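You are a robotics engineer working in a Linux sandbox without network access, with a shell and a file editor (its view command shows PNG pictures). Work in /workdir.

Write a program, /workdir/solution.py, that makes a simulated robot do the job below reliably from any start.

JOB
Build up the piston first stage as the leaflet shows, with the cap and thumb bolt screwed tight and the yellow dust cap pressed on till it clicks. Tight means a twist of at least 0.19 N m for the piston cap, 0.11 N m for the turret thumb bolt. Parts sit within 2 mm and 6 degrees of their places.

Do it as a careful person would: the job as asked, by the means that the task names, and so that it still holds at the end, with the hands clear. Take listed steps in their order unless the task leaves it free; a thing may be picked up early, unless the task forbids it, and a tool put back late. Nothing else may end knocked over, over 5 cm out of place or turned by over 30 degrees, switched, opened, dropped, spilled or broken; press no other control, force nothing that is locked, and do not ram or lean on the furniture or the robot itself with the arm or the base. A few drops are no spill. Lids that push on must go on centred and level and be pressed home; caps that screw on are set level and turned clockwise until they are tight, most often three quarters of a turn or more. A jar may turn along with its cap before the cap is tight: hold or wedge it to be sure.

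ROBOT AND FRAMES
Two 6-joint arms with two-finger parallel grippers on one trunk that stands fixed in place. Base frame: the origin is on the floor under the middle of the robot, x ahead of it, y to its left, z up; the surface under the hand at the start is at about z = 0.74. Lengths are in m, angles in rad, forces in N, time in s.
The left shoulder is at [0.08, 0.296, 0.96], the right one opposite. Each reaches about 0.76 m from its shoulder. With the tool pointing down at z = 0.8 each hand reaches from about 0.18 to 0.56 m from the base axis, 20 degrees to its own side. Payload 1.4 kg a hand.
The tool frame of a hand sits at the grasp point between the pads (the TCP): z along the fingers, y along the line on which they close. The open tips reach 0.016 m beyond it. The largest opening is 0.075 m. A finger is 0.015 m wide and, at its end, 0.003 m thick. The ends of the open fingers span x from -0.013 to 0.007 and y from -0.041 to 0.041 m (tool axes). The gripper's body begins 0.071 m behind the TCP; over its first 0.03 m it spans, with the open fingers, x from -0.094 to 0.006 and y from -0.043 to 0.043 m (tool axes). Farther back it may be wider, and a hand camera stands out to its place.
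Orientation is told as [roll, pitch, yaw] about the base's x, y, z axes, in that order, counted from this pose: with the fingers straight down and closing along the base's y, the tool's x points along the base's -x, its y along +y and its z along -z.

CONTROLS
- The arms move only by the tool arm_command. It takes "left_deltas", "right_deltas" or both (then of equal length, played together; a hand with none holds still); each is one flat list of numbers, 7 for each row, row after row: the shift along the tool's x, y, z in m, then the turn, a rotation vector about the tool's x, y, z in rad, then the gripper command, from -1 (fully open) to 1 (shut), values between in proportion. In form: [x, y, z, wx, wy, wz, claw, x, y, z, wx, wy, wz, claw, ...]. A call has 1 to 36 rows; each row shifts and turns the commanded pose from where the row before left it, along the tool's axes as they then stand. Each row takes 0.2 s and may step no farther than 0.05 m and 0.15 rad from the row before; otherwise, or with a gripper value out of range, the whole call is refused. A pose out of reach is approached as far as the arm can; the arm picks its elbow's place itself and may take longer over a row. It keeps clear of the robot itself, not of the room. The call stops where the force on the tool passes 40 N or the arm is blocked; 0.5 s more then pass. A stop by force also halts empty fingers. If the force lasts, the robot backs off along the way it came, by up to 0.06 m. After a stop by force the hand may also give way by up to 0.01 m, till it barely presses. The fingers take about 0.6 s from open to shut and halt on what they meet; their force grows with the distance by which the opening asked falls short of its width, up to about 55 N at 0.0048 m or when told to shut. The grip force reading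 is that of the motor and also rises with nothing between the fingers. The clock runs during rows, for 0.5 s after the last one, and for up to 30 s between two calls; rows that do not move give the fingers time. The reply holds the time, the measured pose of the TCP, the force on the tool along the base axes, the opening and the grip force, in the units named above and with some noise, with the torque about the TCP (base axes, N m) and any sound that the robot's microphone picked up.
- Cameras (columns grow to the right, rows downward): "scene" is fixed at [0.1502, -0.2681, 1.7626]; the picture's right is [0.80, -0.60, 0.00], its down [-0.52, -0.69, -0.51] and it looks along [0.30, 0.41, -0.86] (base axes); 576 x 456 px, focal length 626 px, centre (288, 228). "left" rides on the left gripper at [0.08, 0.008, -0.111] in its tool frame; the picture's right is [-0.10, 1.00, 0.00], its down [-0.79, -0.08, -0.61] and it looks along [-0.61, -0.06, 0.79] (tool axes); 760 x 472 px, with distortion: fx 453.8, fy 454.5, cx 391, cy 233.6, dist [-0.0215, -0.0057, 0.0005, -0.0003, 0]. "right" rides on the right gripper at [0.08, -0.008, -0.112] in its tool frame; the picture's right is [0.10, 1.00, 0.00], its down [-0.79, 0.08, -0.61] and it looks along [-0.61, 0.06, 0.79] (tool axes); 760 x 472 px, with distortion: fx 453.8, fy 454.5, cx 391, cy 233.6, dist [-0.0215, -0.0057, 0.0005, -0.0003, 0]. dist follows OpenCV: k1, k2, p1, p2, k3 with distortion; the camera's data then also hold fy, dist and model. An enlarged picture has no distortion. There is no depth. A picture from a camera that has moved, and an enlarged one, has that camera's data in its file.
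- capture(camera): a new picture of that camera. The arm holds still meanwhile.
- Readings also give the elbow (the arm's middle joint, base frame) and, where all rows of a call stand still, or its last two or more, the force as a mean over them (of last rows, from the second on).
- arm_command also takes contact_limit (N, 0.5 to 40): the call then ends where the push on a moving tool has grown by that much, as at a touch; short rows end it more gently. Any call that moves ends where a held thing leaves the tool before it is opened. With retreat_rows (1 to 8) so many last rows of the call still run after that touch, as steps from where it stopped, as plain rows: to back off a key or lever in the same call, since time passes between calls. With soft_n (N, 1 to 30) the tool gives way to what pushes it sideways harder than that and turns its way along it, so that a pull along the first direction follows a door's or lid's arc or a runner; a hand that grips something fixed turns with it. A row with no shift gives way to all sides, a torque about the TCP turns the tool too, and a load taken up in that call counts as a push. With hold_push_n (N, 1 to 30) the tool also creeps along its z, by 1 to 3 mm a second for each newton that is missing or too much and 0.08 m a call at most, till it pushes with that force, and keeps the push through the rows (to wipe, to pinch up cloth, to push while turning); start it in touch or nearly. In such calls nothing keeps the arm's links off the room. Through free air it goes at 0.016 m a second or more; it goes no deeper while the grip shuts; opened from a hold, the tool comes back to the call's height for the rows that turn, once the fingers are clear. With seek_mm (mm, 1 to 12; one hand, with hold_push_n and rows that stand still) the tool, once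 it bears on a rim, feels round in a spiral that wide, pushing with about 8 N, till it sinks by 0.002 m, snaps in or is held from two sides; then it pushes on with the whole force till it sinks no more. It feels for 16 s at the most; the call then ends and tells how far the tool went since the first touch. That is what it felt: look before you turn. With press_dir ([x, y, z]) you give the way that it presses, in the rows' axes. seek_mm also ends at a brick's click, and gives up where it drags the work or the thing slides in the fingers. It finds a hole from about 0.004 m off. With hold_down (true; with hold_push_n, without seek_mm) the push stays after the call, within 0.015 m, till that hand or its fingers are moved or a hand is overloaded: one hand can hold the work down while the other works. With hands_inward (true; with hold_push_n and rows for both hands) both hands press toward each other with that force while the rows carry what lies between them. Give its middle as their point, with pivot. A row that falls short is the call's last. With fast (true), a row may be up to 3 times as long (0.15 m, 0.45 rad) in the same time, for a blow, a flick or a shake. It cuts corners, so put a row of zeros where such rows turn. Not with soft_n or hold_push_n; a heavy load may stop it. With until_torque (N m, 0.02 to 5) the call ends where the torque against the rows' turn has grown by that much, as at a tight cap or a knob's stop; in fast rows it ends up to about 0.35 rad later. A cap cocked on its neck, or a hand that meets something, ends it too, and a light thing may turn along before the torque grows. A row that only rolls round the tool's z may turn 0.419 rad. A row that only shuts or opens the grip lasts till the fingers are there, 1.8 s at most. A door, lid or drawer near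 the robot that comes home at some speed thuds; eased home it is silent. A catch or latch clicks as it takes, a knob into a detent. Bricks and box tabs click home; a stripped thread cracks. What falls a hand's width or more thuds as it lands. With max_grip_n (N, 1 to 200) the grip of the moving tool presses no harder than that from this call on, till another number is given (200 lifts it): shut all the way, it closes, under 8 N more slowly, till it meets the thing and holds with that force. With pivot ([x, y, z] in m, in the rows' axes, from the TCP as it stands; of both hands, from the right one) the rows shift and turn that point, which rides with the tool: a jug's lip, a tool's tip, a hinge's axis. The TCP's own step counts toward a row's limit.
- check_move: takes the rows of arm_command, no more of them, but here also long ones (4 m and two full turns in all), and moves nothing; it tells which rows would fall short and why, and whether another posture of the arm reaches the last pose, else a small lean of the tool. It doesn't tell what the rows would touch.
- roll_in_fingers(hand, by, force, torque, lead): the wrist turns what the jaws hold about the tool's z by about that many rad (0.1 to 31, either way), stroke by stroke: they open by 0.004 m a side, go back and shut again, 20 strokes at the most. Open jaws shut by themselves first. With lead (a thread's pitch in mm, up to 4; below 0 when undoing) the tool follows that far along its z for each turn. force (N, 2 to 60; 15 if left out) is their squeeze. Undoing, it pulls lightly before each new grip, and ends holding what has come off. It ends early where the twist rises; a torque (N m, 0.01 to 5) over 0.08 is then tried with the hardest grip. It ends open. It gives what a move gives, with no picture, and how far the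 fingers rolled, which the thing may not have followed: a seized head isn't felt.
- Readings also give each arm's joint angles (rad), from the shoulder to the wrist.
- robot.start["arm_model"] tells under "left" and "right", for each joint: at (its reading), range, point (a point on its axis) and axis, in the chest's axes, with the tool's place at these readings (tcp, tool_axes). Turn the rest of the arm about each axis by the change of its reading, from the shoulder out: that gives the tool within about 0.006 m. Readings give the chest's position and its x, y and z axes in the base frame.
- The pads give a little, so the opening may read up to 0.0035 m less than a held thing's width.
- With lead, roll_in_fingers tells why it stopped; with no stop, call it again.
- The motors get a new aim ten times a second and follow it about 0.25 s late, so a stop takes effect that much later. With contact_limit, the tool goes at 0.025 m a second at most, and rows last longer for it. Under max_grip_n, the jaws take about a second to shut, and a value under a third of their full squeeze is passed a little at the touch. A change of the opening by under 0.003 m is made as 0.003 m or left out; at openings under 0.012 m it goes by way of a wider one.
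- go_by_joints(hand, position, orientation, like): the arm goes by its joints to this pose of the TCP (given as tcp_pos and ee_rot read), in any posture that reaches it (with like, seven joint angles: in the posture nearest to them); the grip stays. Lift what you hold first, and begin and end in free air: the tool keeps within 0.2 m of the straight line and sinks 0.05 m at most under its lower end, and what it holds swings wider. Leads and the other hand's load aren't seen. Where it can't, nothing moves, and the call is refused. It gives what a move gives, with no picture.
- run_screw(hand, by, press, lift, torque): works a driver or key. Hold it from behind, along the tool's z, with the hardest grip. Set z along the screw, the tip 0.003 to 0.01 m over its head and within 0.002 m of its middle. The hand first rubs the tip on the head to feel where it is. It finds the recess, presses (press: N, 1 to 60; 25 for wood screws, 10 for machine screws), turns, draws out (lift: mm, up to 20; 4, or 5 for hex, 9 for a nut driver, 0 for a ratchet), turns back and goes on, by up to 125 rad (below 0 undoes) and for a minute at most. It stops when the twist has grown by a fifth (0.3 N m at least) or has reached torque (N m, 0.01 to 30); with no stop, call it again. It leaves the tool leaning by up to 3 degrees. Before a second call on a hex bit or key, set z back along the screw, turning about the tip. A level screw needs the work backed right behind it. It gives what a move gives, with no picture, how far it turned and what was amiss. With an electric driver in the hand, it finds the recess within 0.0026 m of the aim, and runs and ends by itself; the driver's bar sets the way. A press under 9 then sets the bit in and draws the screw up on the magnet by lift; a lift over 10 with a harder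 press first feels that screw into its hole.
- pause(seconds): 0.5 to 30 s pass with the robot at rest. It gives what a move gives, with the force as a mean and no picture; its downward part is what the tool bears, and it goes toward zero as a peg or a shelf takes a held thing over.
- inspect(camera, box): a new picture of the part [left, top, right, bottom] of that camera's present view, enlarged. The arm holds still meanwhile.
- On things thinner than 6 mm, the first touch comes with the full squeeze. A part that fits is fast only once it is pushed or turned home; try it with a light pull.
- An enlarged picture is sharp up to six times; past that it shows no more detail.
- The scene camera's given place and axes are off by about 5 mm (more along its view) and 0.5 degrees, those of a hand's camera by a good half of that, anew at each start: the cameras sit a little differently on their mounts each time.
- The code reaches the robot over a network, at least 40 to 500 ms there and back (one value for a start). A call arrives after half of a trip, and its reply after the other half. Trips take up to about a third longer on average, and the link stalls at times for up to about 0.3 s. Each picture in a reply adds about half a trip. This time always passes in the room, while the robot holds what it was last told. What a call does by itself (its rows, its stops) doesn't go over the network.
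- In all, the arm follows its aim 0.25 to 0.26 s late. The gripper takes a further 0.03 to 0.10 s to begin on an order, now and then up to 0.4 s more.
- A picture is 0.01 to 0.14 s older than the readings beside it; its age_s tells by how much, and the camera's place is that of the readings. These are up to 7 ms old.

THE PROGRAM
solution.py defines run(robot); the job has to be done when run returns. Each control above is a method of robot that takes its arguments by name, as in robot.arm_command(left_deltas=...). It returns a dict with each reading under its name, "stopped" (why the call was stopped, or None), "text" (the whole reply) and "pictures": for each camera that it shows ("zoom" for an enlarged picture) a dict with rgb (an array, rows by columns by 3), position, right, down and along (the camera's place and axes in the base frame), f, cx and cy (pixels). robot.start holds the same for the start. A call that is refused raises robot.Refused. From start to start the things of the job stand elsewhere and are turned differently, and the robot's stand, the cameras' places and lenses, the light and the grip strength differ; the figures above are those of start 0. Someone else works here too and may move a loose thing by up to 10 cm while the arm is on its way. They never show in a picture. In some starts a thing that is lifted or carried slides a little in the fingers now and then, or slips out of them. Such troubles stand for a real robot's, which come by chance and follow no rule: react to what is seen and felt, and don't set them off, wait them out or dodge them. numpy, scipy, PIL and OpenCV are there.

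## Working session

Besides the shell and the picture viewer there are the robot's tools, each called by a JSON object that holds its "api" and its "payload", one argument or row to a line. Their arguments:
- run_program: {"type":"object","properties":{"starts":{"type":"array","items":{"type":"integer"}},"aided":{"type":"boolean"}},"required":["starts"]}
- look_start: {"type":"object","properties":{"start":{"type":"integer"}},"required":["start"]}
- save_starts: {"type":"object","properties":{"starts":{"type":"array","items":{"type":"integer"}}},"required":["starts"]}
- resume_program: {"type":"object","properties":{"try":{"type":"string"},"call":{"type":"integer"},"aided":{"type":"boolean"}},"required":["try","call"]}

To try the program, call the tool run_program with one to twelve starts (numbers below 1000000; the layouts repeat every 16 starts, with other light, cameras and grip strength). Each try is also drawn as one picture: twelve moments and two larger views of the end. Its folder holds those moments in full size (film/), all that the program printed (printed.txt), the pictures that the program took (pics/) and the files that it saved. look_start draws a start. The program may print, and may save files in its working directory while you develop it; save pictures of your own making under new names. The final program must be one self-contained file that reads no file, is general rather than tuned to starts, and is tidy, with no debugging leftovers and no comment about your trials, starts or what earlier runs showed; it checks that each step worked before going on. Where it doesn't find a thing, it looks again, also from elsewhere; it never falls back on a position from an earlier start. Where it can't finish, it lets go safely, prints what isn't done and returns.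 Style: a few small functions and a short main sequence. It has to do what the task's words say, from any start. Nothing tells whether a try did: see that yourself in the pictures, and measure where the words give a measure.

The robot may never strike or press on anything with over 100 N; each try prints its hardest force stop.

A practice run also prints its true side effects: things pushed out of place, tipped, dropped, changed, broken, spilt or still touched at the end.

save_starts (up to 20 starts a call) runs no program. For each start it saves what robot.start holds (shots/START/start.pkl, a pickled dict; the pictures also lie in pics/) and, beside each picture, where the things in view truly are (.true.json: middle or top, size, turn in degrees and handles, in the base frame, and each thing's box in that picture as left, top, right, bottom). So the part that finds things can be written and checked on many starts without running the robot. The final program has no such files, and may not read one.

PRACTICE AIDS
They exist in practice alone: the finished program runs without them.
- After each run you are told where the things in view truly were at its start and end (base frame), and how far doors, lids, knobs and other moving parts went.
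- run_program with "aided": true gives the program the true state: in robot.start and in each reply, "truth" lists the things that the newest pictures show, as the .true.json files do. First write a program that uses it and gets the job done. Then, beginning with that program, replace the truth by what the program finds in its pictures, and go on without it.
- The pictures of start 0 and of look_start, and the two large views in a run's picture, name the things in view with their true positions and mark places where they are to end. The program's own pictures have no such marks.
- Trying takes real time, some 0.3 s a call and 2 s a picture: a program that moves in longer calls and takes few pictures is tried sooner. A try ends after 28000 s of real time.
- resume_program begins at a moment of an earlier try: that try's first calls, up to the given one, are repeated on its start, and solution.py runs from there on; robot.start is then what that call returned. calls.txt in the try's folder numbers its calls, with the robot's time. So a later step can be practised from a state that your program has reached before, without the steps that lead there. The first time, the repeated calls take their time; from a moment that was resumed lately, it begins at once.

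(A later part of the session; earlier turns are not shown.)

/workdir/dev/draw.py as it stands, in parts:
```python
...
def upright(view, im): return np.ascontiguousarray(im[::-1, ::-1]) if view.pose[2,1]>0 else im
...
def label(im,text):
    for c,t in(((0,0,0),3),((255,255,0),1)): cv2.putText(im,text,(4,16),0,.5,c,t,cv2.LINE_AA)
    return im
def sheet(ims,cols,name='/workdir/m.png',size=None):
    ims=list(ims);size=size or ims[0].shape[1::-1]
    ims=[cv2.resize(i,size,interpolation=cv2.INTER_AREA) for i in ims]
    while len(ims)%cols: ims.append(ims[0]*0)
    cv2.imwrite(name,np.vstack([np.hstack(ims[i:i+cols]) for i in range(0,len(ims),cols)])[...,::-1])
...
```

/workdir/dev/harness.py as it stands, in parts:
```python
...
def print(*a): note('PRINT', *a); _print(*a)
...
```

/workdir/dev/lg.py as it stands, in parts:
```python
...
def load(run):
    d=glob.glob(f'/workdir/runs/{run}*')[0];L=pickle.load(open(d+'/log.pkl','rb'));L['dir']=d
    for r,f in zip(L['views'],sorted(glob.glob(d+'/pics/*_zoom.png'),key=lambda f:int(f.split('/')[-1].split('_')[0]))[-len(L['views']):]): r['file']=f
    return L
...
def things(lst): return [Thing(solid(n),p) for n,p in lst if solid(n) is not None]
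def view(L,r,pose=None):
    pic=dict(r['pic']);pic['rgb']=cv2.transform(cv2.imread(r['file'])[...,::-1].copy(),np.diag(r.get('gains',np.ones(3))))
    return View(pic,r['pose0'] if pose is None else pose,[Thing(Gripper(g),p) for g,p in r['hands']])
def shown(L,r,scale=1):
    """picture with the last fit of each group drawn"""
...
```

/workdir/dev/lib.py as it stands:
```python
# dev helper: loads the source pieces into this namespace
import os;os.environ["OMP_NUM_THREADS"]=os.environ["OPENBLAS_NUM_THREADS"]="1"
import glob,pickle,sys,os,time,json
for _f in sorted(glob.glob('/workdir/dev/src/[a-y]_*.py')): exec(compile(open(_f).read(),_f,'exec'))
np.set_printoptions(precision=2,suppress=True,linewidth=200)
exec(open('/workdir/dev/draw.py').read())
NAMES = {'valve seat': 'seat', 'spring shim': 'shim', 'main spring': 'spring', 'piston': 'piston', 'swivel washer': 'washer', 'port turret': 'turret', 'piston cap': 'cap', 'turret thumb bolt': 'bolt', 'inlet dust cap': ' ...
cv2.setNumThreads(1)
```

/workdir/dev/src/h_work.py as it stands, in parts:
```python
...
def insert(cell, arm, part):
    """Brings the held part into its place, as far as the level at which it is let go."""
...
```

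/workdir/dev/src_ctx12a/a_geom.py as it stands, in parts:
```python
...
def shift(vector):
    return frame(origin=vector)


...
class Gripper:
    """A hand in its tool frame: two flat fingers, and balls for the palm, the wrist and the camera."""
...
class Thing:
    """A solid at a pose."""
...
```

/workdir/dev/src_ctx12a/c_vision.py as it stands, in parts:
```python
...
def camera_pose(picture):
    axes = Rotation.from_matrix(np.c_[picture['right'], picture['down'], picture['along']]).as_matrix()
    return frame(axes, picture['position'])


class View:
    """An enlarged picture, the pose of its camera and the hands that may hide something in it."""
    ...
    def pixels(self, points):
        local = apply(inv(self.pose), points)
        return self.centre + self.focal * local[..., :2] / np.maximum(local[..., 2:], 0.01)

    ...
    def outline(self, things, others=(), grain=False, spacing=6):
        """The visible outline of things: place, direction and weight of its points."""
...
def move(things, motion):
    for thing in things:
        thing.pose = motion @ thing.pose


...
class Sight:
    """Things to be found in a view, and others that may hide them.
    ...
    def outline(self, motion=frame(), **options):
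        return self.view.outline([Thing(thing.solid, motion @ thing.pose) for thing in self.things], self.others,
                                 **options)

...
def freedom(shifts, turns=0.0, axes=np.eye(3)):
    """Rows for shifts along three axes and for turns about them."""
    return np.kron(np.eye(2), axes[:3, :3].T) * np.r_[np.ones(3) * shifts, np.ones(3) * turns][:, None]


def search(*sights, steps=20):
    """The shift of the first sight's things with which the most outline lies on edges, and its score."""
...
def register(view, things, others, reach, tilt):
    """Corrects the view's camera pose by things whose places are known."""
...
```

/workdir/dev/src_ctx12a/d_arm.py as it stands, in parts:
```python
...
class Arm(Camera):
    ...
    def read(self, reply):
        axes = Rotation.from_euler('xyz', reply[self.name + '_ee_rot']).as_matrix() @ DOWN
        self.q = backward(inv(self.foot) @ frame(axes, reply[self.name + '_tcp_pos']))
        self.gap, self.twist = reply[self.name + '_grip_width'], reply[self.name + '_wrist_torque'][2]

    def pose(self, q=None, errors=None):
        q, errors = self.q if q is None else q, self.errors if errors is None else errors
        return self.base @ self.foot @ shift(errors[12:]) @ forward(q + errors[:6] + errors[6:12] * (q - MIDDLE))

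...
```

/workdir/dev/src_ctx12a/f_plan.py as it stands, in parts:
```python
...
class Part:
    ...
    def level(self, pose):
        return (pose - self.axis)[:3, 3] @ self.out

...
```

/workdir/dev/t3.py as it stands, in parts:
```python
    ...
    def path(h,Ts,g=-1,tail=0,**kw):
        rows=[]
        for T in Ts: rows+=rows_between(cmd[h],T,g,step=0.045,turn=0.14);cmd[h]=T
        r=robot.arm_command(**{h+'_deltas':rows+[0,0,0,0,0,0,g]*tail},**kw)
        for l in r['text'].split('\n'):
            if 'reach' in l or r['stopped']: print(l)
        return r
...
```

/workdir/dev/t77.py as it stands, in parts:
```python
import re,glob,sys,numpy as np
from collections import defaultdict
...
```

View /workdir/m.png

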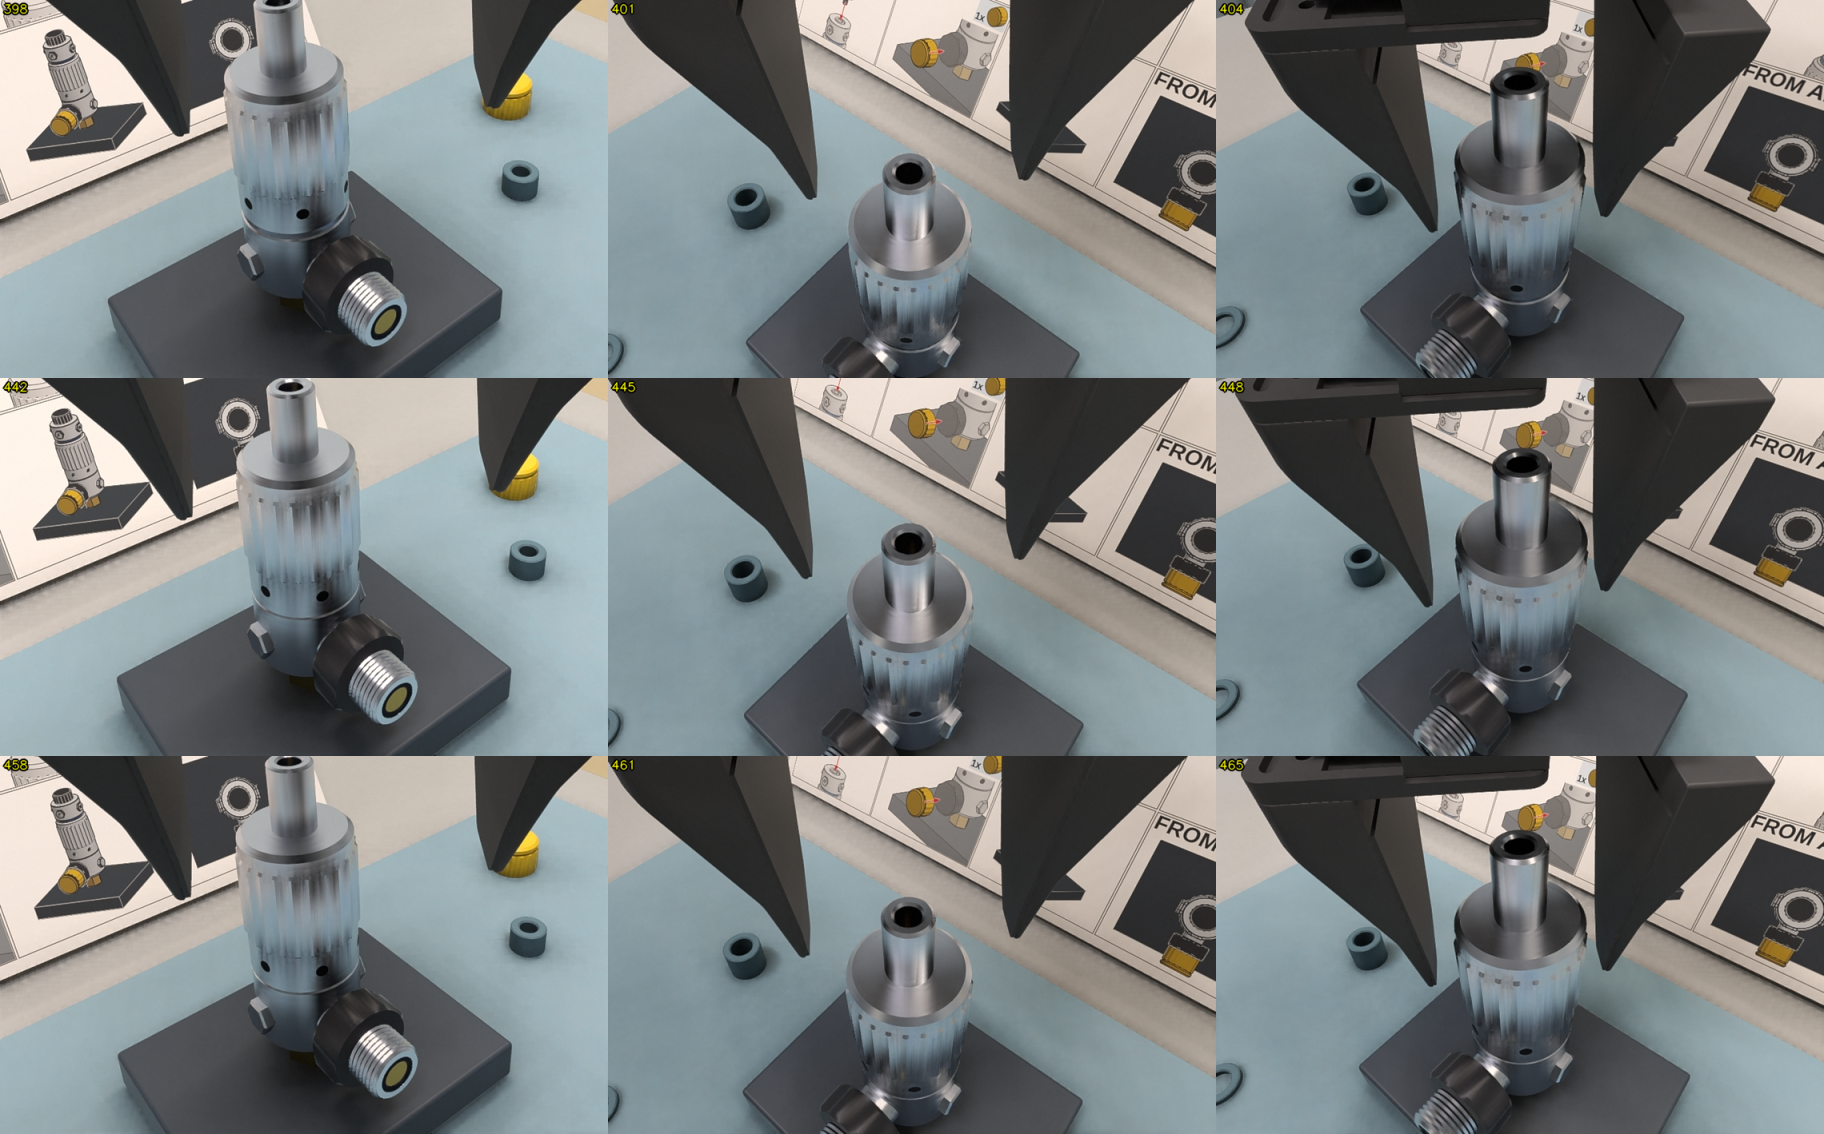

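View /workdir/runs/026_start133/film.png

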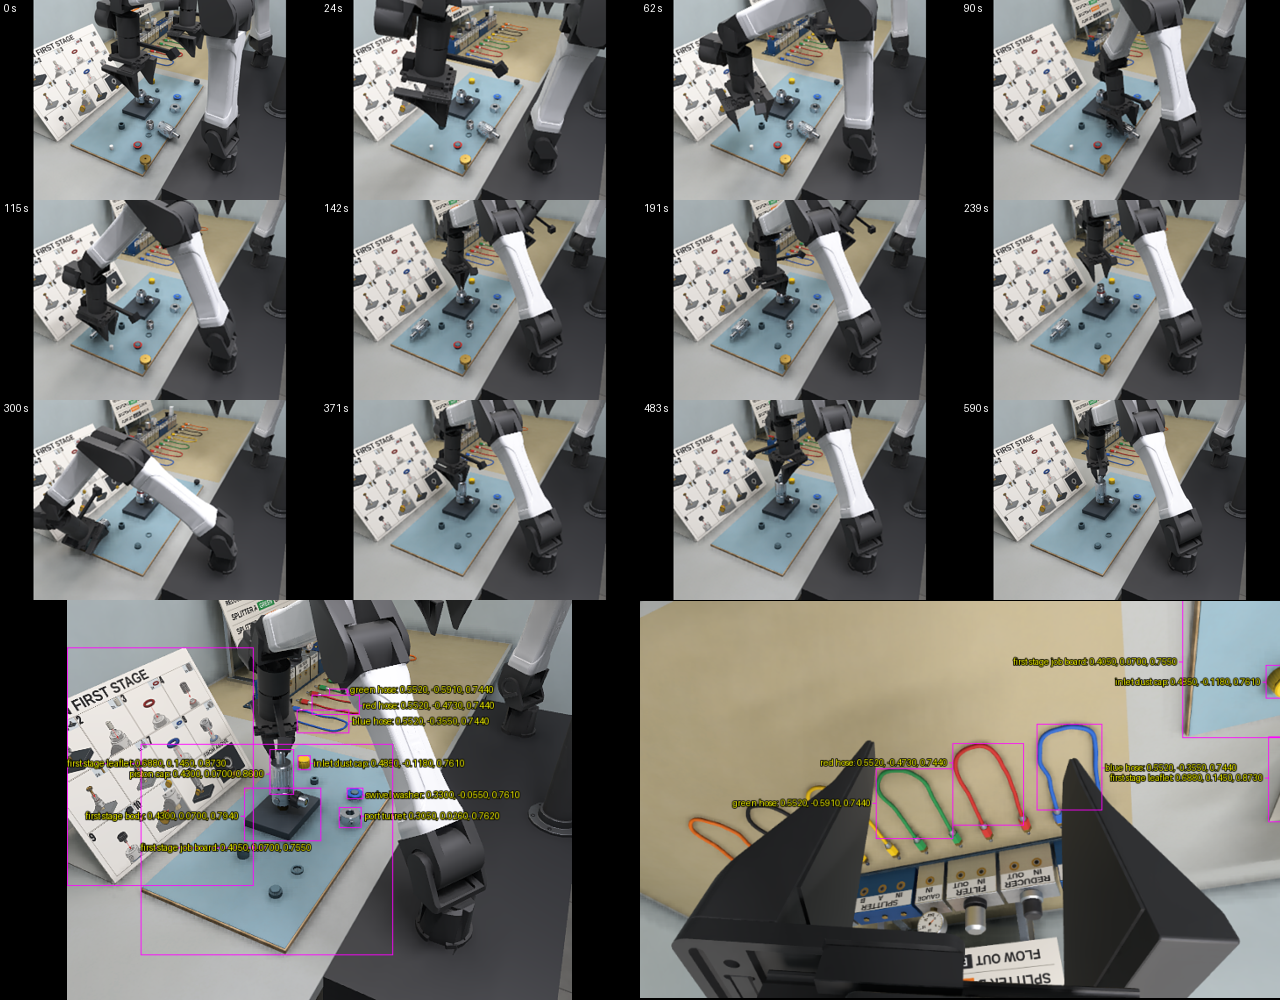

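```bash
cd /workdir && python3 - <<'E'
L=[l.split() for l in open('runs/025_start133/calls.txt')]
print(' '.join('%s%s:%.1f'%(b[0],'' if b[3]=='arm_command' else b[3][:2],float(b[1])-float(a[1])) for a,b in zip(L[225:356],L[226:357])))
E
python3 - <<'E'
import sys;sys.path.insert(0,'/workdir/dev')
from lg import *
for d in sorted(glob.glob('/workdir/runs/024_*')):
    t=open(d+'/log.txt').read().split('\n')
    print(d[-3:],[l[:110] for l in t if 'turn_home' in l or 'proud' in l or 'screw' in l][:6])
    break
E
cat dev/e9.py | head -70
```

```text
227:0.8 228:0.9 229:0.8 230:0.8 231:0.9 232:0.8 233:0.8 234:0.9 235:0.8 236:0.8 237:0.9 238:0.8 239:0.8 240:0.9 241:0.8 242:0.8 243:0.9 244:0.8 245:0.8 246:0.9 247:0.8 248:0.8 249:0.9 250:0.8 251:0.9 252:0.8 253:0.9 254:0.9 255:0.8 256:0.8 257:0.9 258:0.8 259:1.0 260:0.8 261:0.8 262:0.9 263:0.8 264:1.0 265:5.5 266:1.5 267:0.9 268:0.8 269:0.8 270:0.8 271:0.9 272:0.8 273:0.8 274:0.9 275:0.8 276:0.8 277:1.0 278:0.8 279:0.9 280:0.8 281:0.8 282:0.9 283:0.8 284:0.8 285:0.9 286:0.8 287:0.8 288:1.0 289:0.8 290:0.8 291:0.9 292:0.8 293:0.8 294:0.9 295:0.8 296:0.8 297:0.9 298:0.8 299:0.8 300:0.9 301:0.8 302:1.0 303:1.0 304:0.8 305:0.8 306:0.9 307:0.8 308:1.0 309:5.5 310:1.5 311:0.9 312:0.9 313:0.8 314:0.9 315:0.8 316:0.8 317:0.9 318:0.8 319:0.8 320:0.9 321:0.8 322:1.0 323:0.8 324:0.8 325:0.9 326:0.8 327:0.8 328:0.9 329:0.8 330:0.8 331:0.9 332:0.8 333:0.8 334:0.9 335:0.8 336:0.8 337:0.9 338:0.8 339:0.9 340:0.8 341:0.8 342:0.9 343:0.8 344:0.8 345:0.9 346:0.8 347:0.8 348:0.9 349:0.8 350:0.8 351:0.9 352:1.0 353:1.5 354:6.0 355in:0.2 356:1.6 357:3.7
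112 ['[296 540s] turn_home cap left lean 38 stroke 105 level 72.0', '[395 736s] stands_proud cap 0.17 yaws []', '[395 736s] screw cap True', '[577 1035s] turn_home bolt left lean 52 stroke 105 level 144.3', '[700 1299s] stands_proud bolt -0.40 yaws []', '[700 1299s] screw bolt True']
_advance = advance
def advance(*a, **k):
    if SPY.t > 1650: raise Lost('harness time cap')
    pickle.dump(LOG, open('log.pkl', 'wb'))
    r = _advance(*a, **k)
    if r: checkpoint(a[0], a[1].name)
    return r
_set_up = set_up
def set_up(cell):
    _set_up(cell)
    if SPY.truth: LOG['B'] = true_B(); note('origin err', (inv(cell.arms[0].base)[:3, 3] - true_B()) * 1000)
_survey = survey
def survey(cell, parts):
    _survey(cell, parts)
    if len(parts) == 9: LOG['survey_truth'] = dict(SPY.truth); checkpoint(cell, 'setup')
```

```bash
cd /workdir && python3 - <<'E'
L=[l.split() for l in open('runs/025_start133/calls.txt')]
print(' '.join('%s%s:%.1f'%(b[0],'' if b[3]=='arm_command' else b[3][:2],float(b[1])-float(a[1])) for a,b in zip(L[195:228],L[196:229])))
E
cat > dev/t80.py <<'E'
# screwing statistics from logged runs: level, angles run and stepped, twists
from lg import *
import re
for run in sys.argv[1:]:
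  for d in sorted(glob.glob(f'/workdir/runs/{run}_*')):
    if not os.path.exists(d+'/log.pkl'): continue
    L=pickle.load(open(d+'/log.pkl','rb'));N=L['notes']
    for i,l in enumerate(N):
        m=re.match(r'\[(\d+) \d+s\] turn_home (\w+) (\w+) lean (\d+) stroke (\d+) level ([\d.]+)',l)
        if not m: continue
        nxt=[x for x in N[i+1:] if 'stands_proud' in x]
        if not nxt: continue
        e=int(nxt[0][1:].split()[0]);h=m[3];run_=0;stp=0;tw=[];grip=None;stw=[];stop=''
        for c in L['calls']:
            if not(int(m[1])<c['n']<e) or c['name']!='arm_command' or h+'_deltas' not in c['kw']: continue
            D=np.reshape(c['kw'][h+'_deltas'],(-1,7));grip=c['kw'].get('max_grip_n',grip)
            if c['reply']['stopped']: stop+=' STOP'
            if D[-1,6]<.99 or 'max_grip_n' in c['kw']: continue
            a=norm(D[:,3:6],axis=1).sum();t=c['reply'][h+'_wrist_torque'][2]
            if grip==22: run_+=a;tw.append(t)
            else: stp+=a;stw.append(t)
        print(d[-3:],m[2],m[3][0],'lean',m[4],'lev',m[6],'run %.1f step %.1f'%(run_,stp),'runtw max %.2f'%max(tw or [0]),'last',np.array(stw[-5:]),'proud',nxt[0].split()[4],stop)
E
cd dev && sed -i 's/^import re/import re,os/' t80.py && python3 t80.py 024
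```

```text
197in:0.1 198in:0.7 199:1.9 200in:0.1 201in:0.8 202:3.6 203:0.9 204:0.9 205:0.8 206in:0.1 207in:0.6 208:1.5 209:1.2 210in:0.1 211:5.4 212go:0.8 213:0.9 214:5.5 215in:0.2 216:2.3 217:1.7 218in:0.1 219:2.4 220:1.1 221:1.0 222:1.6 223:0.8 224:0.8 225:1.0 226:0.8 227:0.8 228:0.9 229:0.8
112 cap l lean 38 lev 72.0 run 22.8 step 2.6 runtw max 0.11 last [0.1  0.19 0.21 0.29 0.35] proud 0.17 
112 bolt l lean 52 lev 144.3 run 36.2 step 2.4 runtw max 0.11 last [0.17 0.19 0.25 0.24 0.36] proud -0.40 
113 cap r lean 8 lev 72.1 run 23.2 step 2.3 runtw max 0.11 last [0.2  0.16 0.22 0.3  0.37] proud 0.37 
113 bolt r lean 23 lev 144.1 run 35.7 step 2.3 runtw max 0.12 last [0.13 0.12 0.2  0.2  0.27] proud 0.20 
114 cap r lean 8 lev 72.2 run 23.5 step 1.9 runtw max 0.11 last [0.18 0.18 0.24 0.3  0.37] proud 0.46 
114 bolt r lean 23 lev 144.1 run 35.8 step 2.5 runtw max 0.10 last [0.25 0.23 0.24 0.23 0.38] proud -0.01 
115 cap l lean 38 lev 72.1 run 23.5 step 1.9 runtw max 0.11 last [0.17 0.23 0.23 0.3  0.34] proud 0.45 
115 bolt l lean 45 lev 144.2 run 36.2 step 2.2 runtw max 0.11 last [0.16 0.22 0.24 0.18 0.31] proud -0.46 
116 cap r lean 15 lev 72.2 run 23.5 step 2.0 runtw max 0.10 last [0.17 0.22 0.23 0.31 0.35] proud 0.35 
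116 bolt r lean 23 lev 144.2 run 36.1 step 1.9 runtw max 0.09 last [0.14 0.18 0.16 0.2  0.27] proud -0.04 
117 cap l lean 8 lev 71.8 run 21.6 step 4.0 runtw max 0.10 last [0.16 0.22 0.25 0.32 0.35] proud 0.70 
117 bolt l lean 23 lev 144.3 run 36.1 step 2.3 runtw max 0.12 last [0.15 0.24 0.21 0.24 0.36] proud 0.10 
118 cap r lean 23 lev 72.0 run 22.8 step 2.3 runtw max 0.12 last [0.15 0.14 0.27 0.26 0.36] proud 0.51 
118 bolt r lean 38 lev 144.1 run 35.7 step 2.5 runtw max 0.11 last [0.16 0.22 0.17 0.19 0.3 ] proud -0.12 
119 cap r lean 15 lev 72.0 run 23.2 step 2.3 runtw max 0.11 last [0.18 0.24 0.31 0.32 0.38] proud 0.38 
119 bolt r lean 23 lev 144.1 run 35.4 step 2.8 runtw max 0.09 last [0.24 0.21 0.2  0.23 0.32] proud -0.03 
120 cap r lean 8 lev 72.1 run 23.6 step 2.0 runtw max 0.10 last [0.24 0.31 0.32 0.31 0.35] proud 0.56 
120 bolt r lean 15 lev 144.1 run 35.5 step 2.7 runtw max 0.09 last [0.18 0.22 0.18 0.21 0.37] proud -0.40 
121 cap l lean 38 lev 72.0 run 22.8 step 2.7 runtw max 0.10 last [0.21 0.29 0.3  0.32 0.38] proud 0.19 
121 bolt l lean 45 lev 144.3 run 36.3 step 1.9 runtw max 0.10 last [0.19 0.2  0.22 0.24 0.39] proud -0.34 
122 cap r lean 8 lev 72.1 run 23.2 step 2.2 runtw max 0.09 last [0.18 0.24 0.25 0.3  0.38] proud 0.50 
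122 bolt r lean 8 lev 144.2 run 36.2 step 2.2 runtw max 0.10 last [0.16 0.24 0.19 0.24 0.33] proud 0.15 
126 cap r lean 8 lev 72.1 run 23.5 step 1.9 runtw max 0.11 last [0.18 0.22 0.24 0.32 0.39] proud 0.42 
126 bolt r lean 23 lev 144.2 run 35.9 step 2.4 runtw max 0.08 last [0.12 0.08 0.17 0.18 0.26] proud 0.12 
```

```bash
cd /workdir && cat > dev/t81.py <<'E'
from lg import *
import json
d='/workdir/runs/025_start133/pics/'
B=np.array([.43,.07,.751])
ims=[]
for n in (246,398,442,458,475,493):
    j=json.load(open(d+'%d_zoom.json'%n));j['rgb']=cv2.imread(d+'%d_zoom.png'%n)[...,::-1].copy()
    v=View(j,shift(-B)@camera_pose(j),[])
    stack=list(BODY)+[Thing(p.solid,p.at(p.home)) for p in PARTS[:4]]
    s=register(v,stack,[Thing(CAP.solid,CAP.at(CAP.home))],.03,.08);s=register(v,stack,[Thing(CAP.solid,CAP.at(CAP.home))],.006,.012)
    part=CAP;thing, reach = Thing(part.solid, part.at((part.home + part.entry) / 2)), (part.entry - part.home) / 2 + 0.002
    m,sc=search(Sight(v,[thing],stack,freedom([0,0,reach],0,part.axis)));move([thing],m);l0=part.level(thing.pose)
    (m,),(sc2,)=fit(4,Sight(v,[thing],stack,freedom([.0003,.0003,.002],.01,part.axis)))
    out=[]
    for l in (.0682,.070,.072,.074):
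        t=Thing(part.solid,part.at(l));(mm,),(s3,)=fit(4,Sight(v,[t],stack,freedom([.0003,.0003,.002],.01,part.axis)));out.append('%.1f:%.2f'%(part.level(mm@t.pose)*1e3,s3))
    print(n,'reg %.2f search %.1f fit %.2f score %.2f'%(s,l0*1e3,part.level(m@thing.pose)*1e3,sc2),out)
    im=v.rgb.copy()
    for a,b in v.pixels(v.outline([Thing(part.solid,m@thing.pose)],stack)[:,:3]): cv2.circle(im,(int(a*16),int(b*16)),14,(0,255,0),-1,cv2.LINE_AA,4)
    for a,b in v.pixels(v.outline(BODY,[Thing(part.solid,m@thing.pose)])[:,:3]): cv2.circle(im,(int(a*16),int(b*16)),14,(255,0,0),-1,cv2.LINE_AA,4)
    ims.append(label(upright(v,im),str(n)))
sheet(ims[:4],2,size=(760,472))
E
cd dev && python3 t81.py
```

```text
246 reg 0.60 search 71.7 fit 71.94 score 0.45 ['68.2:0.28', '71.9:0.44', '72.0:0.45', '72.0:0.45']
398 reg 0.62 search 70.3 fit 71.43 score 0.59 ['68.5:0.30', '71.4:0.59', '71.5:0.59', '74.5:0.31']
442 reg 0.62 search 68.9 fit 68.93 score 0.58 ['68.9:0.57', '69.0:0.58', '72.2:0.30', '72.3:0.31']
458 reg 0.62 search 68.9 fit 68.90 score 0.59 ['68.9:0.59', '68.9:0.59', '72.0:0.30', '72.3:0.30']
475 reg 0.62 search 68.9 fit 68.93 score 0.58 ['68.9:0.58', '69.0:0.58', '71.9:0.30', '72.2:0.30']
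493 reg 0.63 search 68.9 fit 68.96 score 0.58 ['68.9:0.58', '69.0:0.58', '72.0:0.30', '72.1:0.30']
```

View /workdir/m.png

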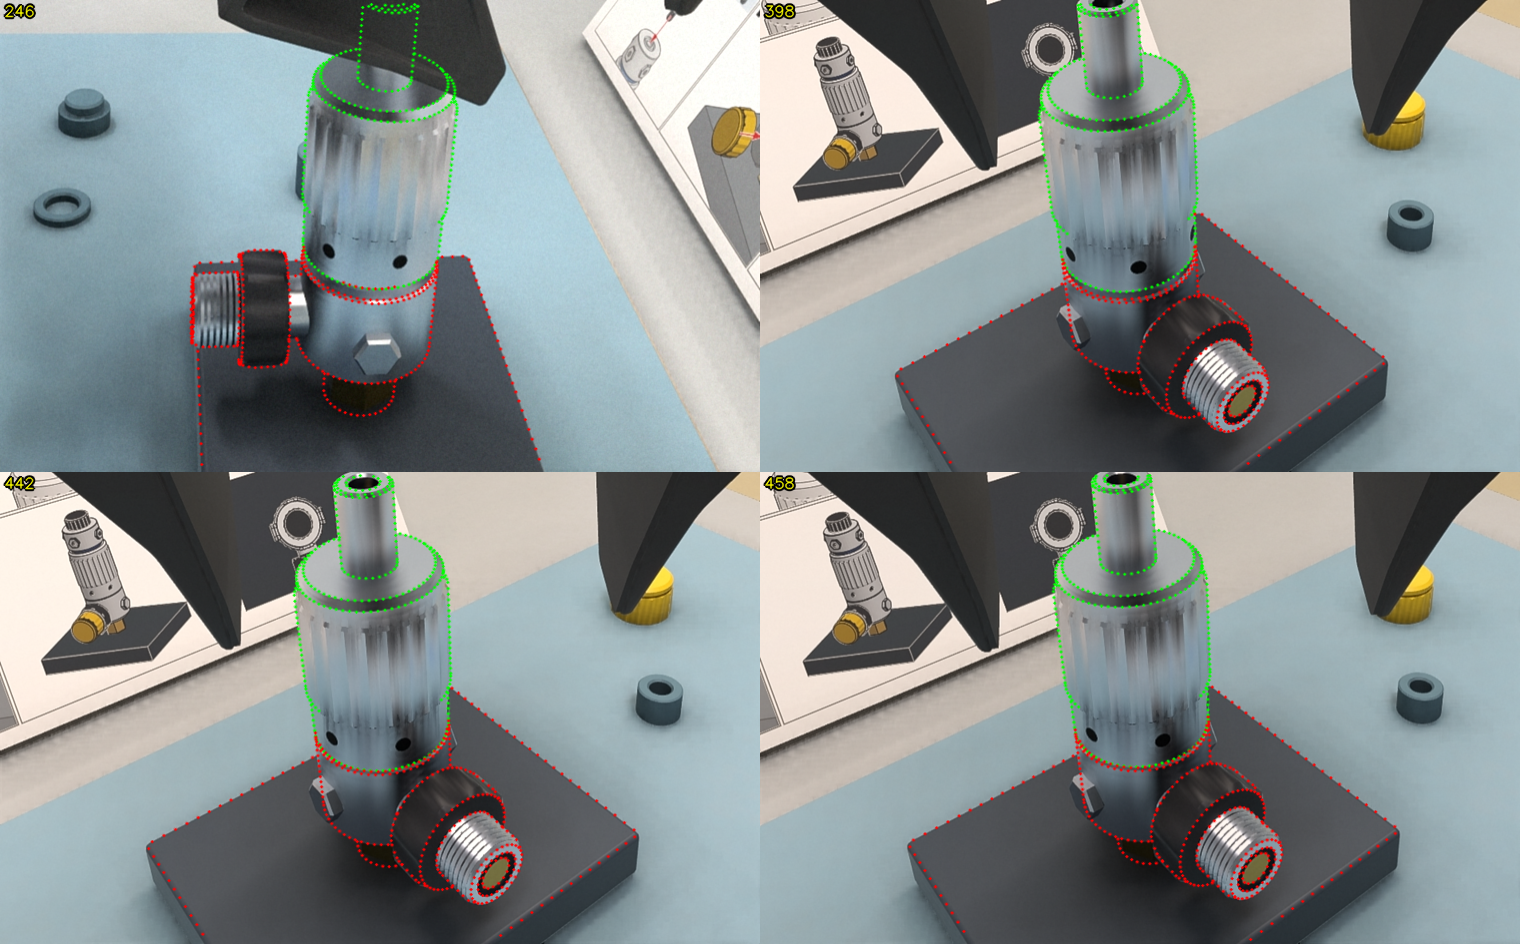

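```bash
cd /workdir && cat > dev/t82.py <<'E'
# from calls.txt only: lengths of the runs of stepping calls, and count of go_by_joints
import glob,sys
for d in sorted(glob.glob(f'/workdir/runs/{sys.argv[1]}_*')):
    L=[l.split() for l in open(d+'/calls.txt')];out=[];n=0;s=0
    for a,b in zip(L,L[1:]):
        if b[3]=='arm_command':
            n+=1
        else:
            if n>=14: out.append('%s:%d'%(int(b[0])-n,n))
            n=0
    print(d[-3:],len(L),out)
E
python3 dev/t82.py 025; python3 dev/t82.py 024
```

```text
123 846 ['392:101', '630:89', '768:15']
124 688 ['229:136', '372:36', '519:92']
125 683 ['303:73', '482:128']
127 602 ['221:80', '416:130']
128 847 ['266:120', '393:67', '642:116', '765:17']
129 637 ['244:71', '434:131']
130 657 ['172:15', '277:70', '455:128', '589:14']
131 757 ['94:15', '348:98', '568:130']
133 591 ['219:136', '362:29']
135 768 ['257:125', '389:45', '563:131', '700:14']
137 630 ['218:89', '437:126']
142 689 ['300:73', '497:107', '612:16']
112 810 ['294:101', '577:123']
113 650 ['257:70', '438:110']
114 668 ['280:70', '468:124']
115 982 ['463:96', '654:15', '709:132']
116 686 ['311:70', '493:113', '614:14']
117 827 ['424:97', '634:114', '757:14']
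118 672 ['84:14', '292:86', '489:125']
119 631 ['247:74', '438:117', '562:15']
120 676 ['304:71', '486:116', '611:14']
121 849 ['432:99', '684:113']
122 607 ['251:69', '444:90']
126 671 ['271:69', '459:111', '600:16']
```

```bash
cd /workdir && grep -h -E "seen_at|check_place" runs/024_start112/log.txt | head -12; ls -d runs/02[0-4]_* | wc -l; for r in 019 020 021 022 023; do echo $r $(ls runs/${r}_*/log.pkl 2>/dev/null | wc -l); done; cat dev/e9.py | wc -l; head -c 1500 dev/e9.py
```

```text
[120 226s] seen_at_place seat right 69.42 sc 0.68 true [ 0.  0. -8.]
[157 291s] seen_at_place shim right 77.94 sc 0.53 true [ 0.   0.  -1.5]
[183 337s] seen_at_place spring right 79.64 sc 0.38 true [  0.   0. -14.]
[226 412s] seen_at_place piston right 73.81 sc 0.71 true [  0.    0.  -22.5]
[285 516s] seen_at_place cap right 71.99 sc 0.62 true [  0.   0. -41.]
[395 736s] seen_at_place cap left 68.37 sc 0.56 true [  0.   0. -41.]
[460 831s] seen_at_place washer right 124.65 sc 0.43 true [ 0.   0.  -1.5]
[519 936s] seen_at_place turret left 128.14 sc 0.54 true [  0.   0. -11.]
[568 1016s] seen_at_place bolt right 144.30 sc 0.63 true [  0.    0.  -12.5]
[700 1299s] seen_at_place bolt left 137.90 sc 0.64 true [  0.    0.  -12.5]
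[784 1447s] seen_at_place dust left 39.98 sc 0.63 true [10.  0. -0.]
[808 1501s] seen_at_place dust right 39.04 sc 0.71 true [10.  0. -0.]
60
019 2
020 12
021 12
022 12
023 12
15
_advance = advance
def advance(*a, **k):
    if SPY.t > 1650: raise Lost('harness time cap')
    pickle.dump(LOG, open('log.pkl', 'wb'))
    r = _advance(*a, **k)
    if r: checkpoint(a[0], a[1].name)
    return r
_set_up = set_up
def set_up(cell):
    _set_up(cell)
    if SPY.truth: LOG['B'] = true_B(); note('origin err', (inv(cell.arms[0].base)[:3, 3] - true_B()) * 1000)
_survey = survey
def survey(cell, parts):
    _survey(cell, parts)
    if len(parts) == 9: LOG['survey_truth'] = dict(SPY.truth); checkpoint(cell, 'setup')
```

```bash
cd /workdir && cat > dev/t83.py <<'E'
# seen_at_place offline: single start against several starts
from lg import *
import re,os
P={p.name:p for p in PARTS}
def one(v,part,stack,level):
    t=Thing(part.solid,part.at(level));(m,),(s,)=fit(4,Sight(v,[t],stack,freedom([.0003,.0003,.002],.01,part.axis)));return s,part.level(m@t.pose)*1e3
def go(d):
    L=load(d.split('/')[-1]);out=[]
    for l in L['notes']:
        m=re.match(r'\[(\d+) \d+s\] seen_at_place (\w+) (\w+) (\S+) sc (\S+)',l)
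        if not m: continue
        r=[r for r in L['views'] if r['n']==int(m[1])]
        if not r or not r[0]['fits']: continue
        r=r[0];f=r['fits'][-1];part=P[m[2]]
        if f['things'][0][0]!=m[2]: continue
        v=view(L,r,f['cam']);stack=things(f['others'])
        thing,reach=Thing(part.solid,part.at((part.home+part.entry)/2)),(part.entry-part.home)/2+.002
        move([thing],search(Sight(v,[thing],stack,freedom([0,0,reach],0,part.axis)))[0]);l0=part.level(thing.pose)
        res=[one(v,part,stack,l0+s) for s in (0,-.0035,.0035) if l0+s>part.home-.002 or s==0]
        out.append((d[-12:],int(m[1]),m[2],float(m[4]),res))
    return out
if __name__=='__main__':
    from multiprocessing import Pool
    ds=[d for r in sys.argv[1:] for d in sorted(glob.glob(f'/workdir/runs/{r}_*')) if os.path.exists(d+'/log.pkl')]
    R=sum(Pool(2).map(go,ds),[]);pickle.dump(R,open('/workdir/dev/t83.pkl','wb'))
    print(len(R))
    for d,n,p,lev,res in R:
        b=max(res)
        if abs(b[1]-res[0][1])>.6: print(d,n,p,'logged %.1f'%lev,' '.join('%.1f:%.2f'%(l,s) for s,l in res))
    print('cap fresh: gap to the next best')
    print([ '%.1f:%.2f'%(max(res)[1],max(res)[0]-max([s for s,l in res if abs(l-max(res)[1])>1] or [0])) for d,n,p,lev,res in R if p=='cap'])
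E
cd dev && time python3 t83.py 021 022 023 024
```

```text
585
/021_start64 155 spring logged inf 83.5:0.21 79.3:0.35 86.0:0.18
/021_start65 102 seat logged inf 68.0:0.00 64.5:0.00 71.9:0.42
/021_start65 162 spring logged 79.6 79.6:0.37 82.8:0.39
/021_start66 81 seat logged 69.3 69.3:0.40 65.3:0.00 71.2:0.44
/021_start68 116 seat logged inf 68.0:0.00 64.5:0.00 71.1:0.37
/021_start68 117 seat logged inf 56.0:0.00 59.5:0.00
/021_start70 129 seat logged inf 68.0:0.00 64.5:0.00 71.2:0.32
/021_start70 130 seat logged inf 58.4:0.00 61.9:0.00
/021_start72 139 seat logged inf 68.0:0.00 64.5:0.00 70.8:0.38
/021_start77 112 seat logged inf 68.0:0.00 64.5:0.00 71.0:0.31
/021_start78 109 seat logged inf 68.0:0.00 64.5:0.00 71.9:0.39
/022_start80 170 shim logged inf 82.0:0.00 78.5:0.00 85.5:0.00
/022_start81 574 washer logged inf 137.8:0.00 134.3:0.00 141.3:0.00
/022_start83 165 seat logged inf 68.0:0.00 64.5:0.00 71.1:0.38
/022_start83 658 washer logged inf 123.3:0.00 125.6:0.03
/022_start84 227 shim logged inf 75.4:0.08 80.0:0.08
/022_start85 99 seat logged inf 68.0:0.00 64.5:0.00 71.1:0.30
/022_start85 100 seat logged 72.7 72.7:0.37 70.2:0.38 76.9:0.23
/022_start87 89 seat logged inf 68.0:0.00 64.5:0.00 71.0:0.37
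/022_start87 90 seat logged inf 68.6:0.26 65.8:0.01 71.4:0.28
/022_start93 522 washer logged inf 137.8:0.00 134.3:0.00 141.3:0.00
/022_start94 154 seat logged inf 68.0:0.00 64.5:0.00 71.3:0.49
/022_start94 292 shim logged inf 80.8:0.12 75.7:0.06 85.0:0.13
/022_start95 86 seat logged inf 68.0:0.00 64.5:0.00 71.0:0.25
/022_start95 87 seat logged inf 56.0:0.00 59.5:0.00
/022_start95 524 washer logged inf 137.8:0.00 134.3:0.00 141.3:0.00
023_start100 193 shim logged inf 82.6:0.13 78.3:0.11 85.1:0.14
023_start102 170 seat logged inf 68.0:0.00 64.5:0.00 71.1:0.34
023_start102 171 seat logged 69.3 69.3:0.37 66.1:0.00 71.1:0.39
023_start106 108 seat logged inf 69.6:0.00 66.1:0.00 72.4:0.09
023_start106 109 seat logged 62.4 62.4:0.60 58.6:0.63 65.1:0.58
023_start110 116 seat logged 69.4 69.4:0.39 65.3:0.00 71.6:0.44
023_start110 652 dust logged inf 37.3:0.10 39.9:0.11
/023_start96 92 seat logged inf 68.0:0.00 64.5:0.00 70.8:0.34
/023_start97 97 seat logged inf 68.0:0.00 64.5:0.00 71.2:0.52
/023_start97 649 dust logged inf 45.8:0.00 42.2:0.00 49.2:0.00
/023_start98 101 seat logged inf 68.0:0.00 64.5:0.00 71.1:0.40
/023_start98 182 spring logged inf 79.2:0.19 81.5:0.21
/023_start98 189 spring logged inf 79.3:0.00 82.7:0.07
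/023_start99 440 washer logged inf 146.7:0.13 144.0:0.07 148.9:0.17
/023_start99 498 washer logged inf 137.8:0.00 134.3:0.00 141.3:0.00
024_start113 183 spring logged 81.0 81.0:0.31 84.5:0.32
024_start114 96 seat logged inf 68.0:0.00 64.5:0.00 71.1:0.36
024_start114 97 seat logged inf 56.8:0.00 60.3:0.00
024_start117 279 piston logged inf 80.0:0.10 75.8:0.16 83.0:0.10
024_start117 280 piston logged inf 80.0:0.00 76.5:0.00 83.5:0.00
024_start118 137 seat logged inf 68.0:0.00 64.5:0.00 71.1:0.35
024_start118 138 seat logged inf 58.4:0.00 61.9:0.00
024_start120 100 seat logged inf 68.0:0.00 64.5:0.00 71.1:0.31
024_start120 101 seat logged inf 70.0:0.28 67.2:0.13 72.1:0.30
024_start122 178 spring logged inf 84.3:0.21 81.6:0.33 88.8:0.23
024_start126 121 seat logged inf 68.0:0.00 64.5:0.00 72.3:0.42
cap fresh: gap to the next best
['72.1:0.24', '68.5:0.31', '72.2:0.26', '68.7:0.59', '72.1:0.25', '68.7:0.60', '68.2:0.08', '67.0:0.24', '72.1:0.20', '72.3:0.28', '72.3:0.27', '68.5:0.60', '71.9:0.19', '72.6:0.27', '68.9:0.28', '72.2:0.25', '68.8:0.57', '72.1:0.25', '68.4:0.61', '72.2:0.21', '68.6:0.30', '72.2:0.31', '68.2:0.27', '72.1:0.25', '72.5:0.26', '72.5:0.26', '68.7:0.30', '72.1:0.26', '68.7:0.58', '72.1:0.21', '68.4:0.25', '72.0:0.22', '68.9:0.30', '72.0:0.23', '68.9:0.27', '72.0:0.23', '68.7:0.55', '72.2:0.20', '68.4:0.29', '72.0:0.23', '68.7:0.57', '71.9:0.23', '68.8:0.29', '72.1:0.19', '68.7:0.55', '71.9:0.21', '68.9:0.32', '72.2:0.22', '68.8:0.58', '72.1:0.23', '68.7:0.58', '72.0:0.26', '68.4:0.26', '72.2:0.23', '68.7:0.60', '72.2:0.24', '68.6:0.59', '72.1:0.25', '68.7:0.58', '72.0:0.22', '68.4:0.29', '72.1:0.24', '68.8:0.55', '72.1:0.27', '68.6:0.58', '72.1:0.19', '68.6:0.28', '72.0:0.23', '68.4:0.25', '72.1:0.27', '68.7:0.61', '72.2:0.25', '68.7:0.55', '72.1:0.14',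 '68.7:0.28', '72.2:0.16', '68.6:0.60', '71.8:0.20', '68.9:0.27', '72.0:0.27', '68.8:0.58', '72.0:0.24', '68.7:0.56', '72.1:0.22', '68.8:0.54', '72.0:0.24', '68.4:0.28', '72.1:0.18', '68.7:0.26', '72.1:0.24', '68.7:0.55']
real	0m52.598s
user	1m31.426s
sys	0m1.725s
```

```bash
cd /workdir && cat > dev/t84.py <<'E'
from lg import *
import json
L=load('024_start112');MOUNT={r['eye']:r['mount'] for r in L['views']}
def pic(f,B):
    j=json.load(open(f[:-3]+'json'));j['rgb']=cv2.imread(f)[...,::-1].copy();return View(j,shift(-B)@camera_pose(j),[]),j
ims=[]
for s,B,call in ((133,(.43,.07),219),(124,(.38,-.08),229),(128,(.53,.07),266),(135,(.43,-.08),257),(127,(.48,-.03),221),(129,(.38,-.08),244)):
    d=f'/workdir/runs/025_start{s}';B=np.array([*B,.751])
    C=[l.split() for l in open(d+'/calls.txt')];k=sum(1 for l in C if l[3]=='inspect' and int(l[0])<call)
    F=sorted(glob.glob(d+'/pics/*_zoom.png'),key=lambda f:int(f.split('/')[-1].split('_')[0]))
    f,fo=F[k-3],F[k-4]
    stack=list(BODY)+[Thing(p.solid,p.at(p.home)) for p in PARTS[:4]];hid=[Thing(CAP.solid,CAP.at(CAP.home))]
    v,j=pic(f,B);o,jo=pic(fo,B)
    for w in (v,o): register(w,stack,hid,.03,.08);sc=register(w,stack,hid,.006,.012)
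    side='right' if v.pose[1,3]<o.pose[1,3] else 'left';oth='left' if side=='right' else 'right'
    v.hands=[Thing(Gripper(OPEN),v.pose@inv(MOUNT[side])),Thing(Gripper(CAP.gap),shift(.03*Z)@o.pose@inv(MOUNT[oth]))]
    part=CAP;thing, reach = Thing(part.solid, part.at((part.home + part.entry) / 2)), (part.entry - part.home) / 2 + 0.002
    m,sc=search(Sight(v,[thing],stack,freedom([0,0,reach],0,part.axis)));move([thing],m);l0=part.level(thing.pose)
    (m,),(sc2,)=fit(4,Sight(v,[thing],stack,freedom([.0003,.0003,.002],.01,part.axis)))
    out=[]
    for l in (.0682,.072):
        t=Thing(part.solid,part.at(l));(mm,),(s3,)=fit(4,Sight(v,[t],stack,freedom([.0003,.0003,.002],.01,part.axis)));out.append('%.1f:%.2f'%(part.level(mm@t.pose)*1e3,s3))
    print(s,side,'cam',(v.pose[:3,3]*1e3).round(),'search %.1f fit %.2f score %.2f'%(l0*1e3,part.level(m@thing.pose)*1e3,sc2),out)
    im=v.rgb.copy()
    for a,b in v.pixels(v.outline([Thing(part.solid,m@thing.pose)],stack)[:,:3]): cv2.circle(im,(int(a*16),int(b*16)),14,(0,255,0),-1,cv2.LINE_AA,4)
    ims.append(label(upright(v,im),str(s)))
sheet(ims,3,size=(608,378))
E
cd dev && python3 t84.py
```

```text
133 right cam [ -68. -329.  313.] search 71.7 fit 71.97 score 0.46 ['68.2:0.35', '72.0:0.46']
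124 right cam [-190. -282.  314.] search 71.7 fit 72.16 score 0.33 ['68.3:0.24', '72.2:0.33']
128 right cam [-267. -208.  313.] search 67.6 fit 68.34 score 0.41 ['68.4:0.42', '72.0:0.56']
135 right cam [-208. -270.  315.] search 71.7 fit 72.15 score 0.42 ['68.4:0.26', '72.2:0.42']
127 right cam [ -85. -421.  211.] search 67.6 fit 68.06 score 0.23 ['68.1:0.23', '72.2:0.25']
129 left cam [-204.  223.  368.] search 71.7 fit 72.40 score 0.54 ['68.6:0.29', '72.4:0.54']
```

View /workdir/m.png

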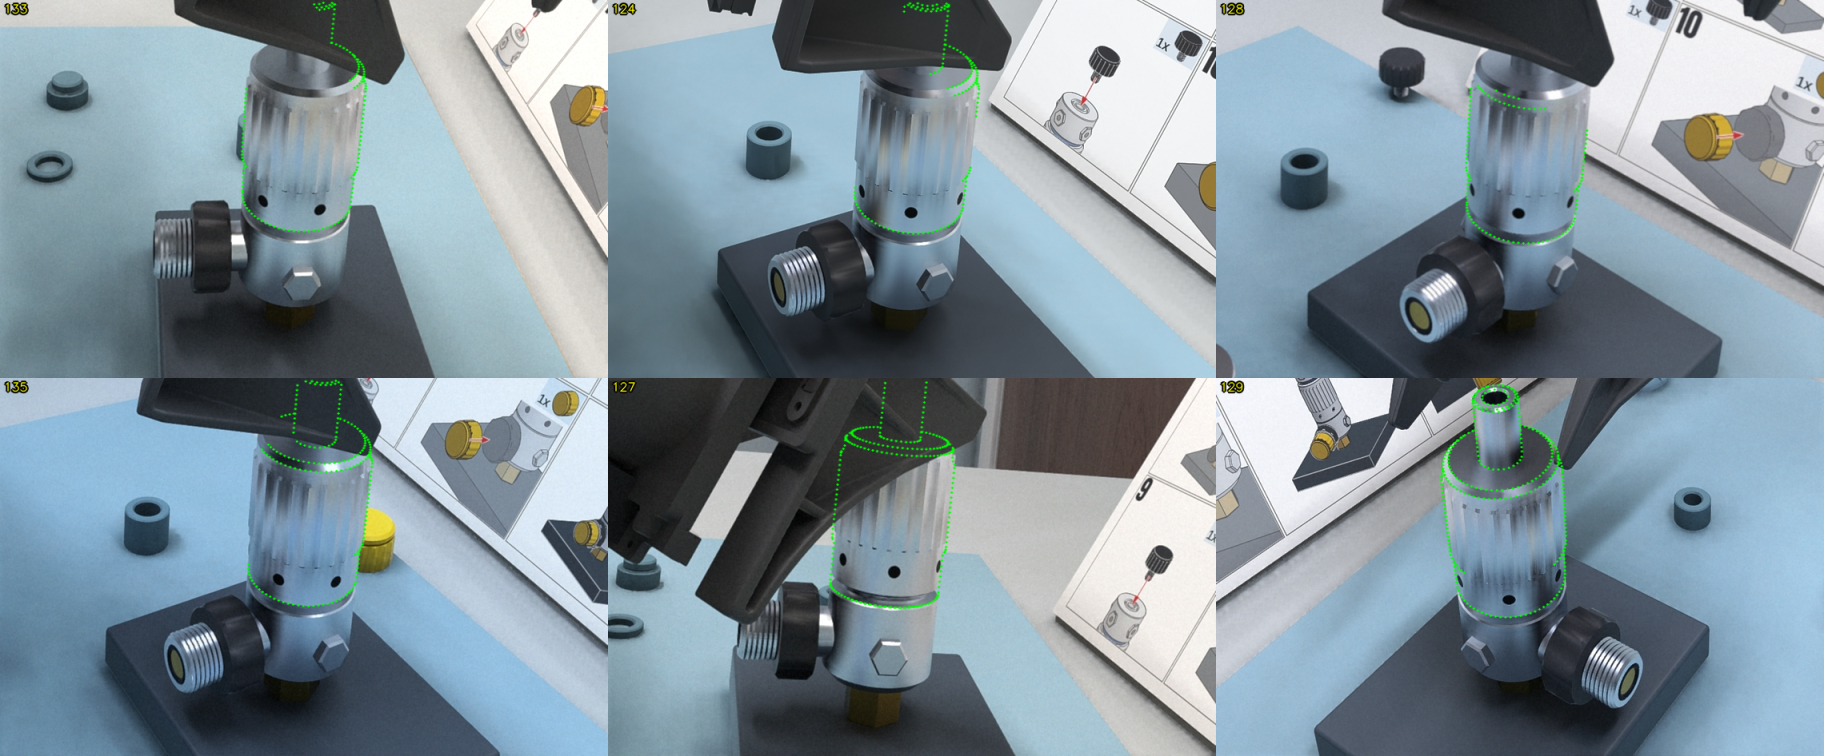

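```bash
cd /workdir && cat > dev/t85.py <<'E'
from lg import *
import re
ims=[]
for d in sorted(glob.glob('/workdir/runs/024_*')):
    L=load(d.split('/')[-1])
    l=[l for l in L['notes'] if 'seen_at_place cap' in l][0];n=int(l[1:].split()[0])
    r=[r for r in L['views'] if r['n']==n][0];c=r['fits'][-1]['cam'][:3,3]
    print(d[-3:],(c*1e3).round(),'dist %.0f'%(1e3*norm(c-.119*Z)),l.split('cap')[1][:24]);ims.append(shown(L,r))
sheet(ims,4,size=(456,283))
E
cd dev && python3 t85.py
```

```text
112 [-266. -213.  184.] dist 347  right 71.99 sc 0.62 tru
113 [-161.  282.  245.] dist 349  left 72.08 sc 0.58 true
114 [-239.  221.  241.] dist 348  left 72.18 sc 0.58 true
115 [-202.  272.  188.] dist 346  left 72.13 sc 0.52 true
116 [  26. -341.  196.] dist 350  right 72.25 sc 0.63 tru
117 [ -58. -334.  186.] dist 345  right 71.80 sc 0.56 tru
118 [-266.  208.  191.] dist 345  left 71.98 sc 0.63 true
119 [-200. -271.  188.] dist 344  right 72.04 sc 0.62 tru
120 [-201. -271.  187.] dist 344  right 72.14 sc 0.60 tru
121 [-263. -213.  187.] dist 345  right 71.98 sc 0.63 tru
122 [-273.  201.  182.] dist 345  left 72.06 sc 0.54 true
126 [-163. -281.  242.] dist 347  right 72.11 sc 0.50 tru
```

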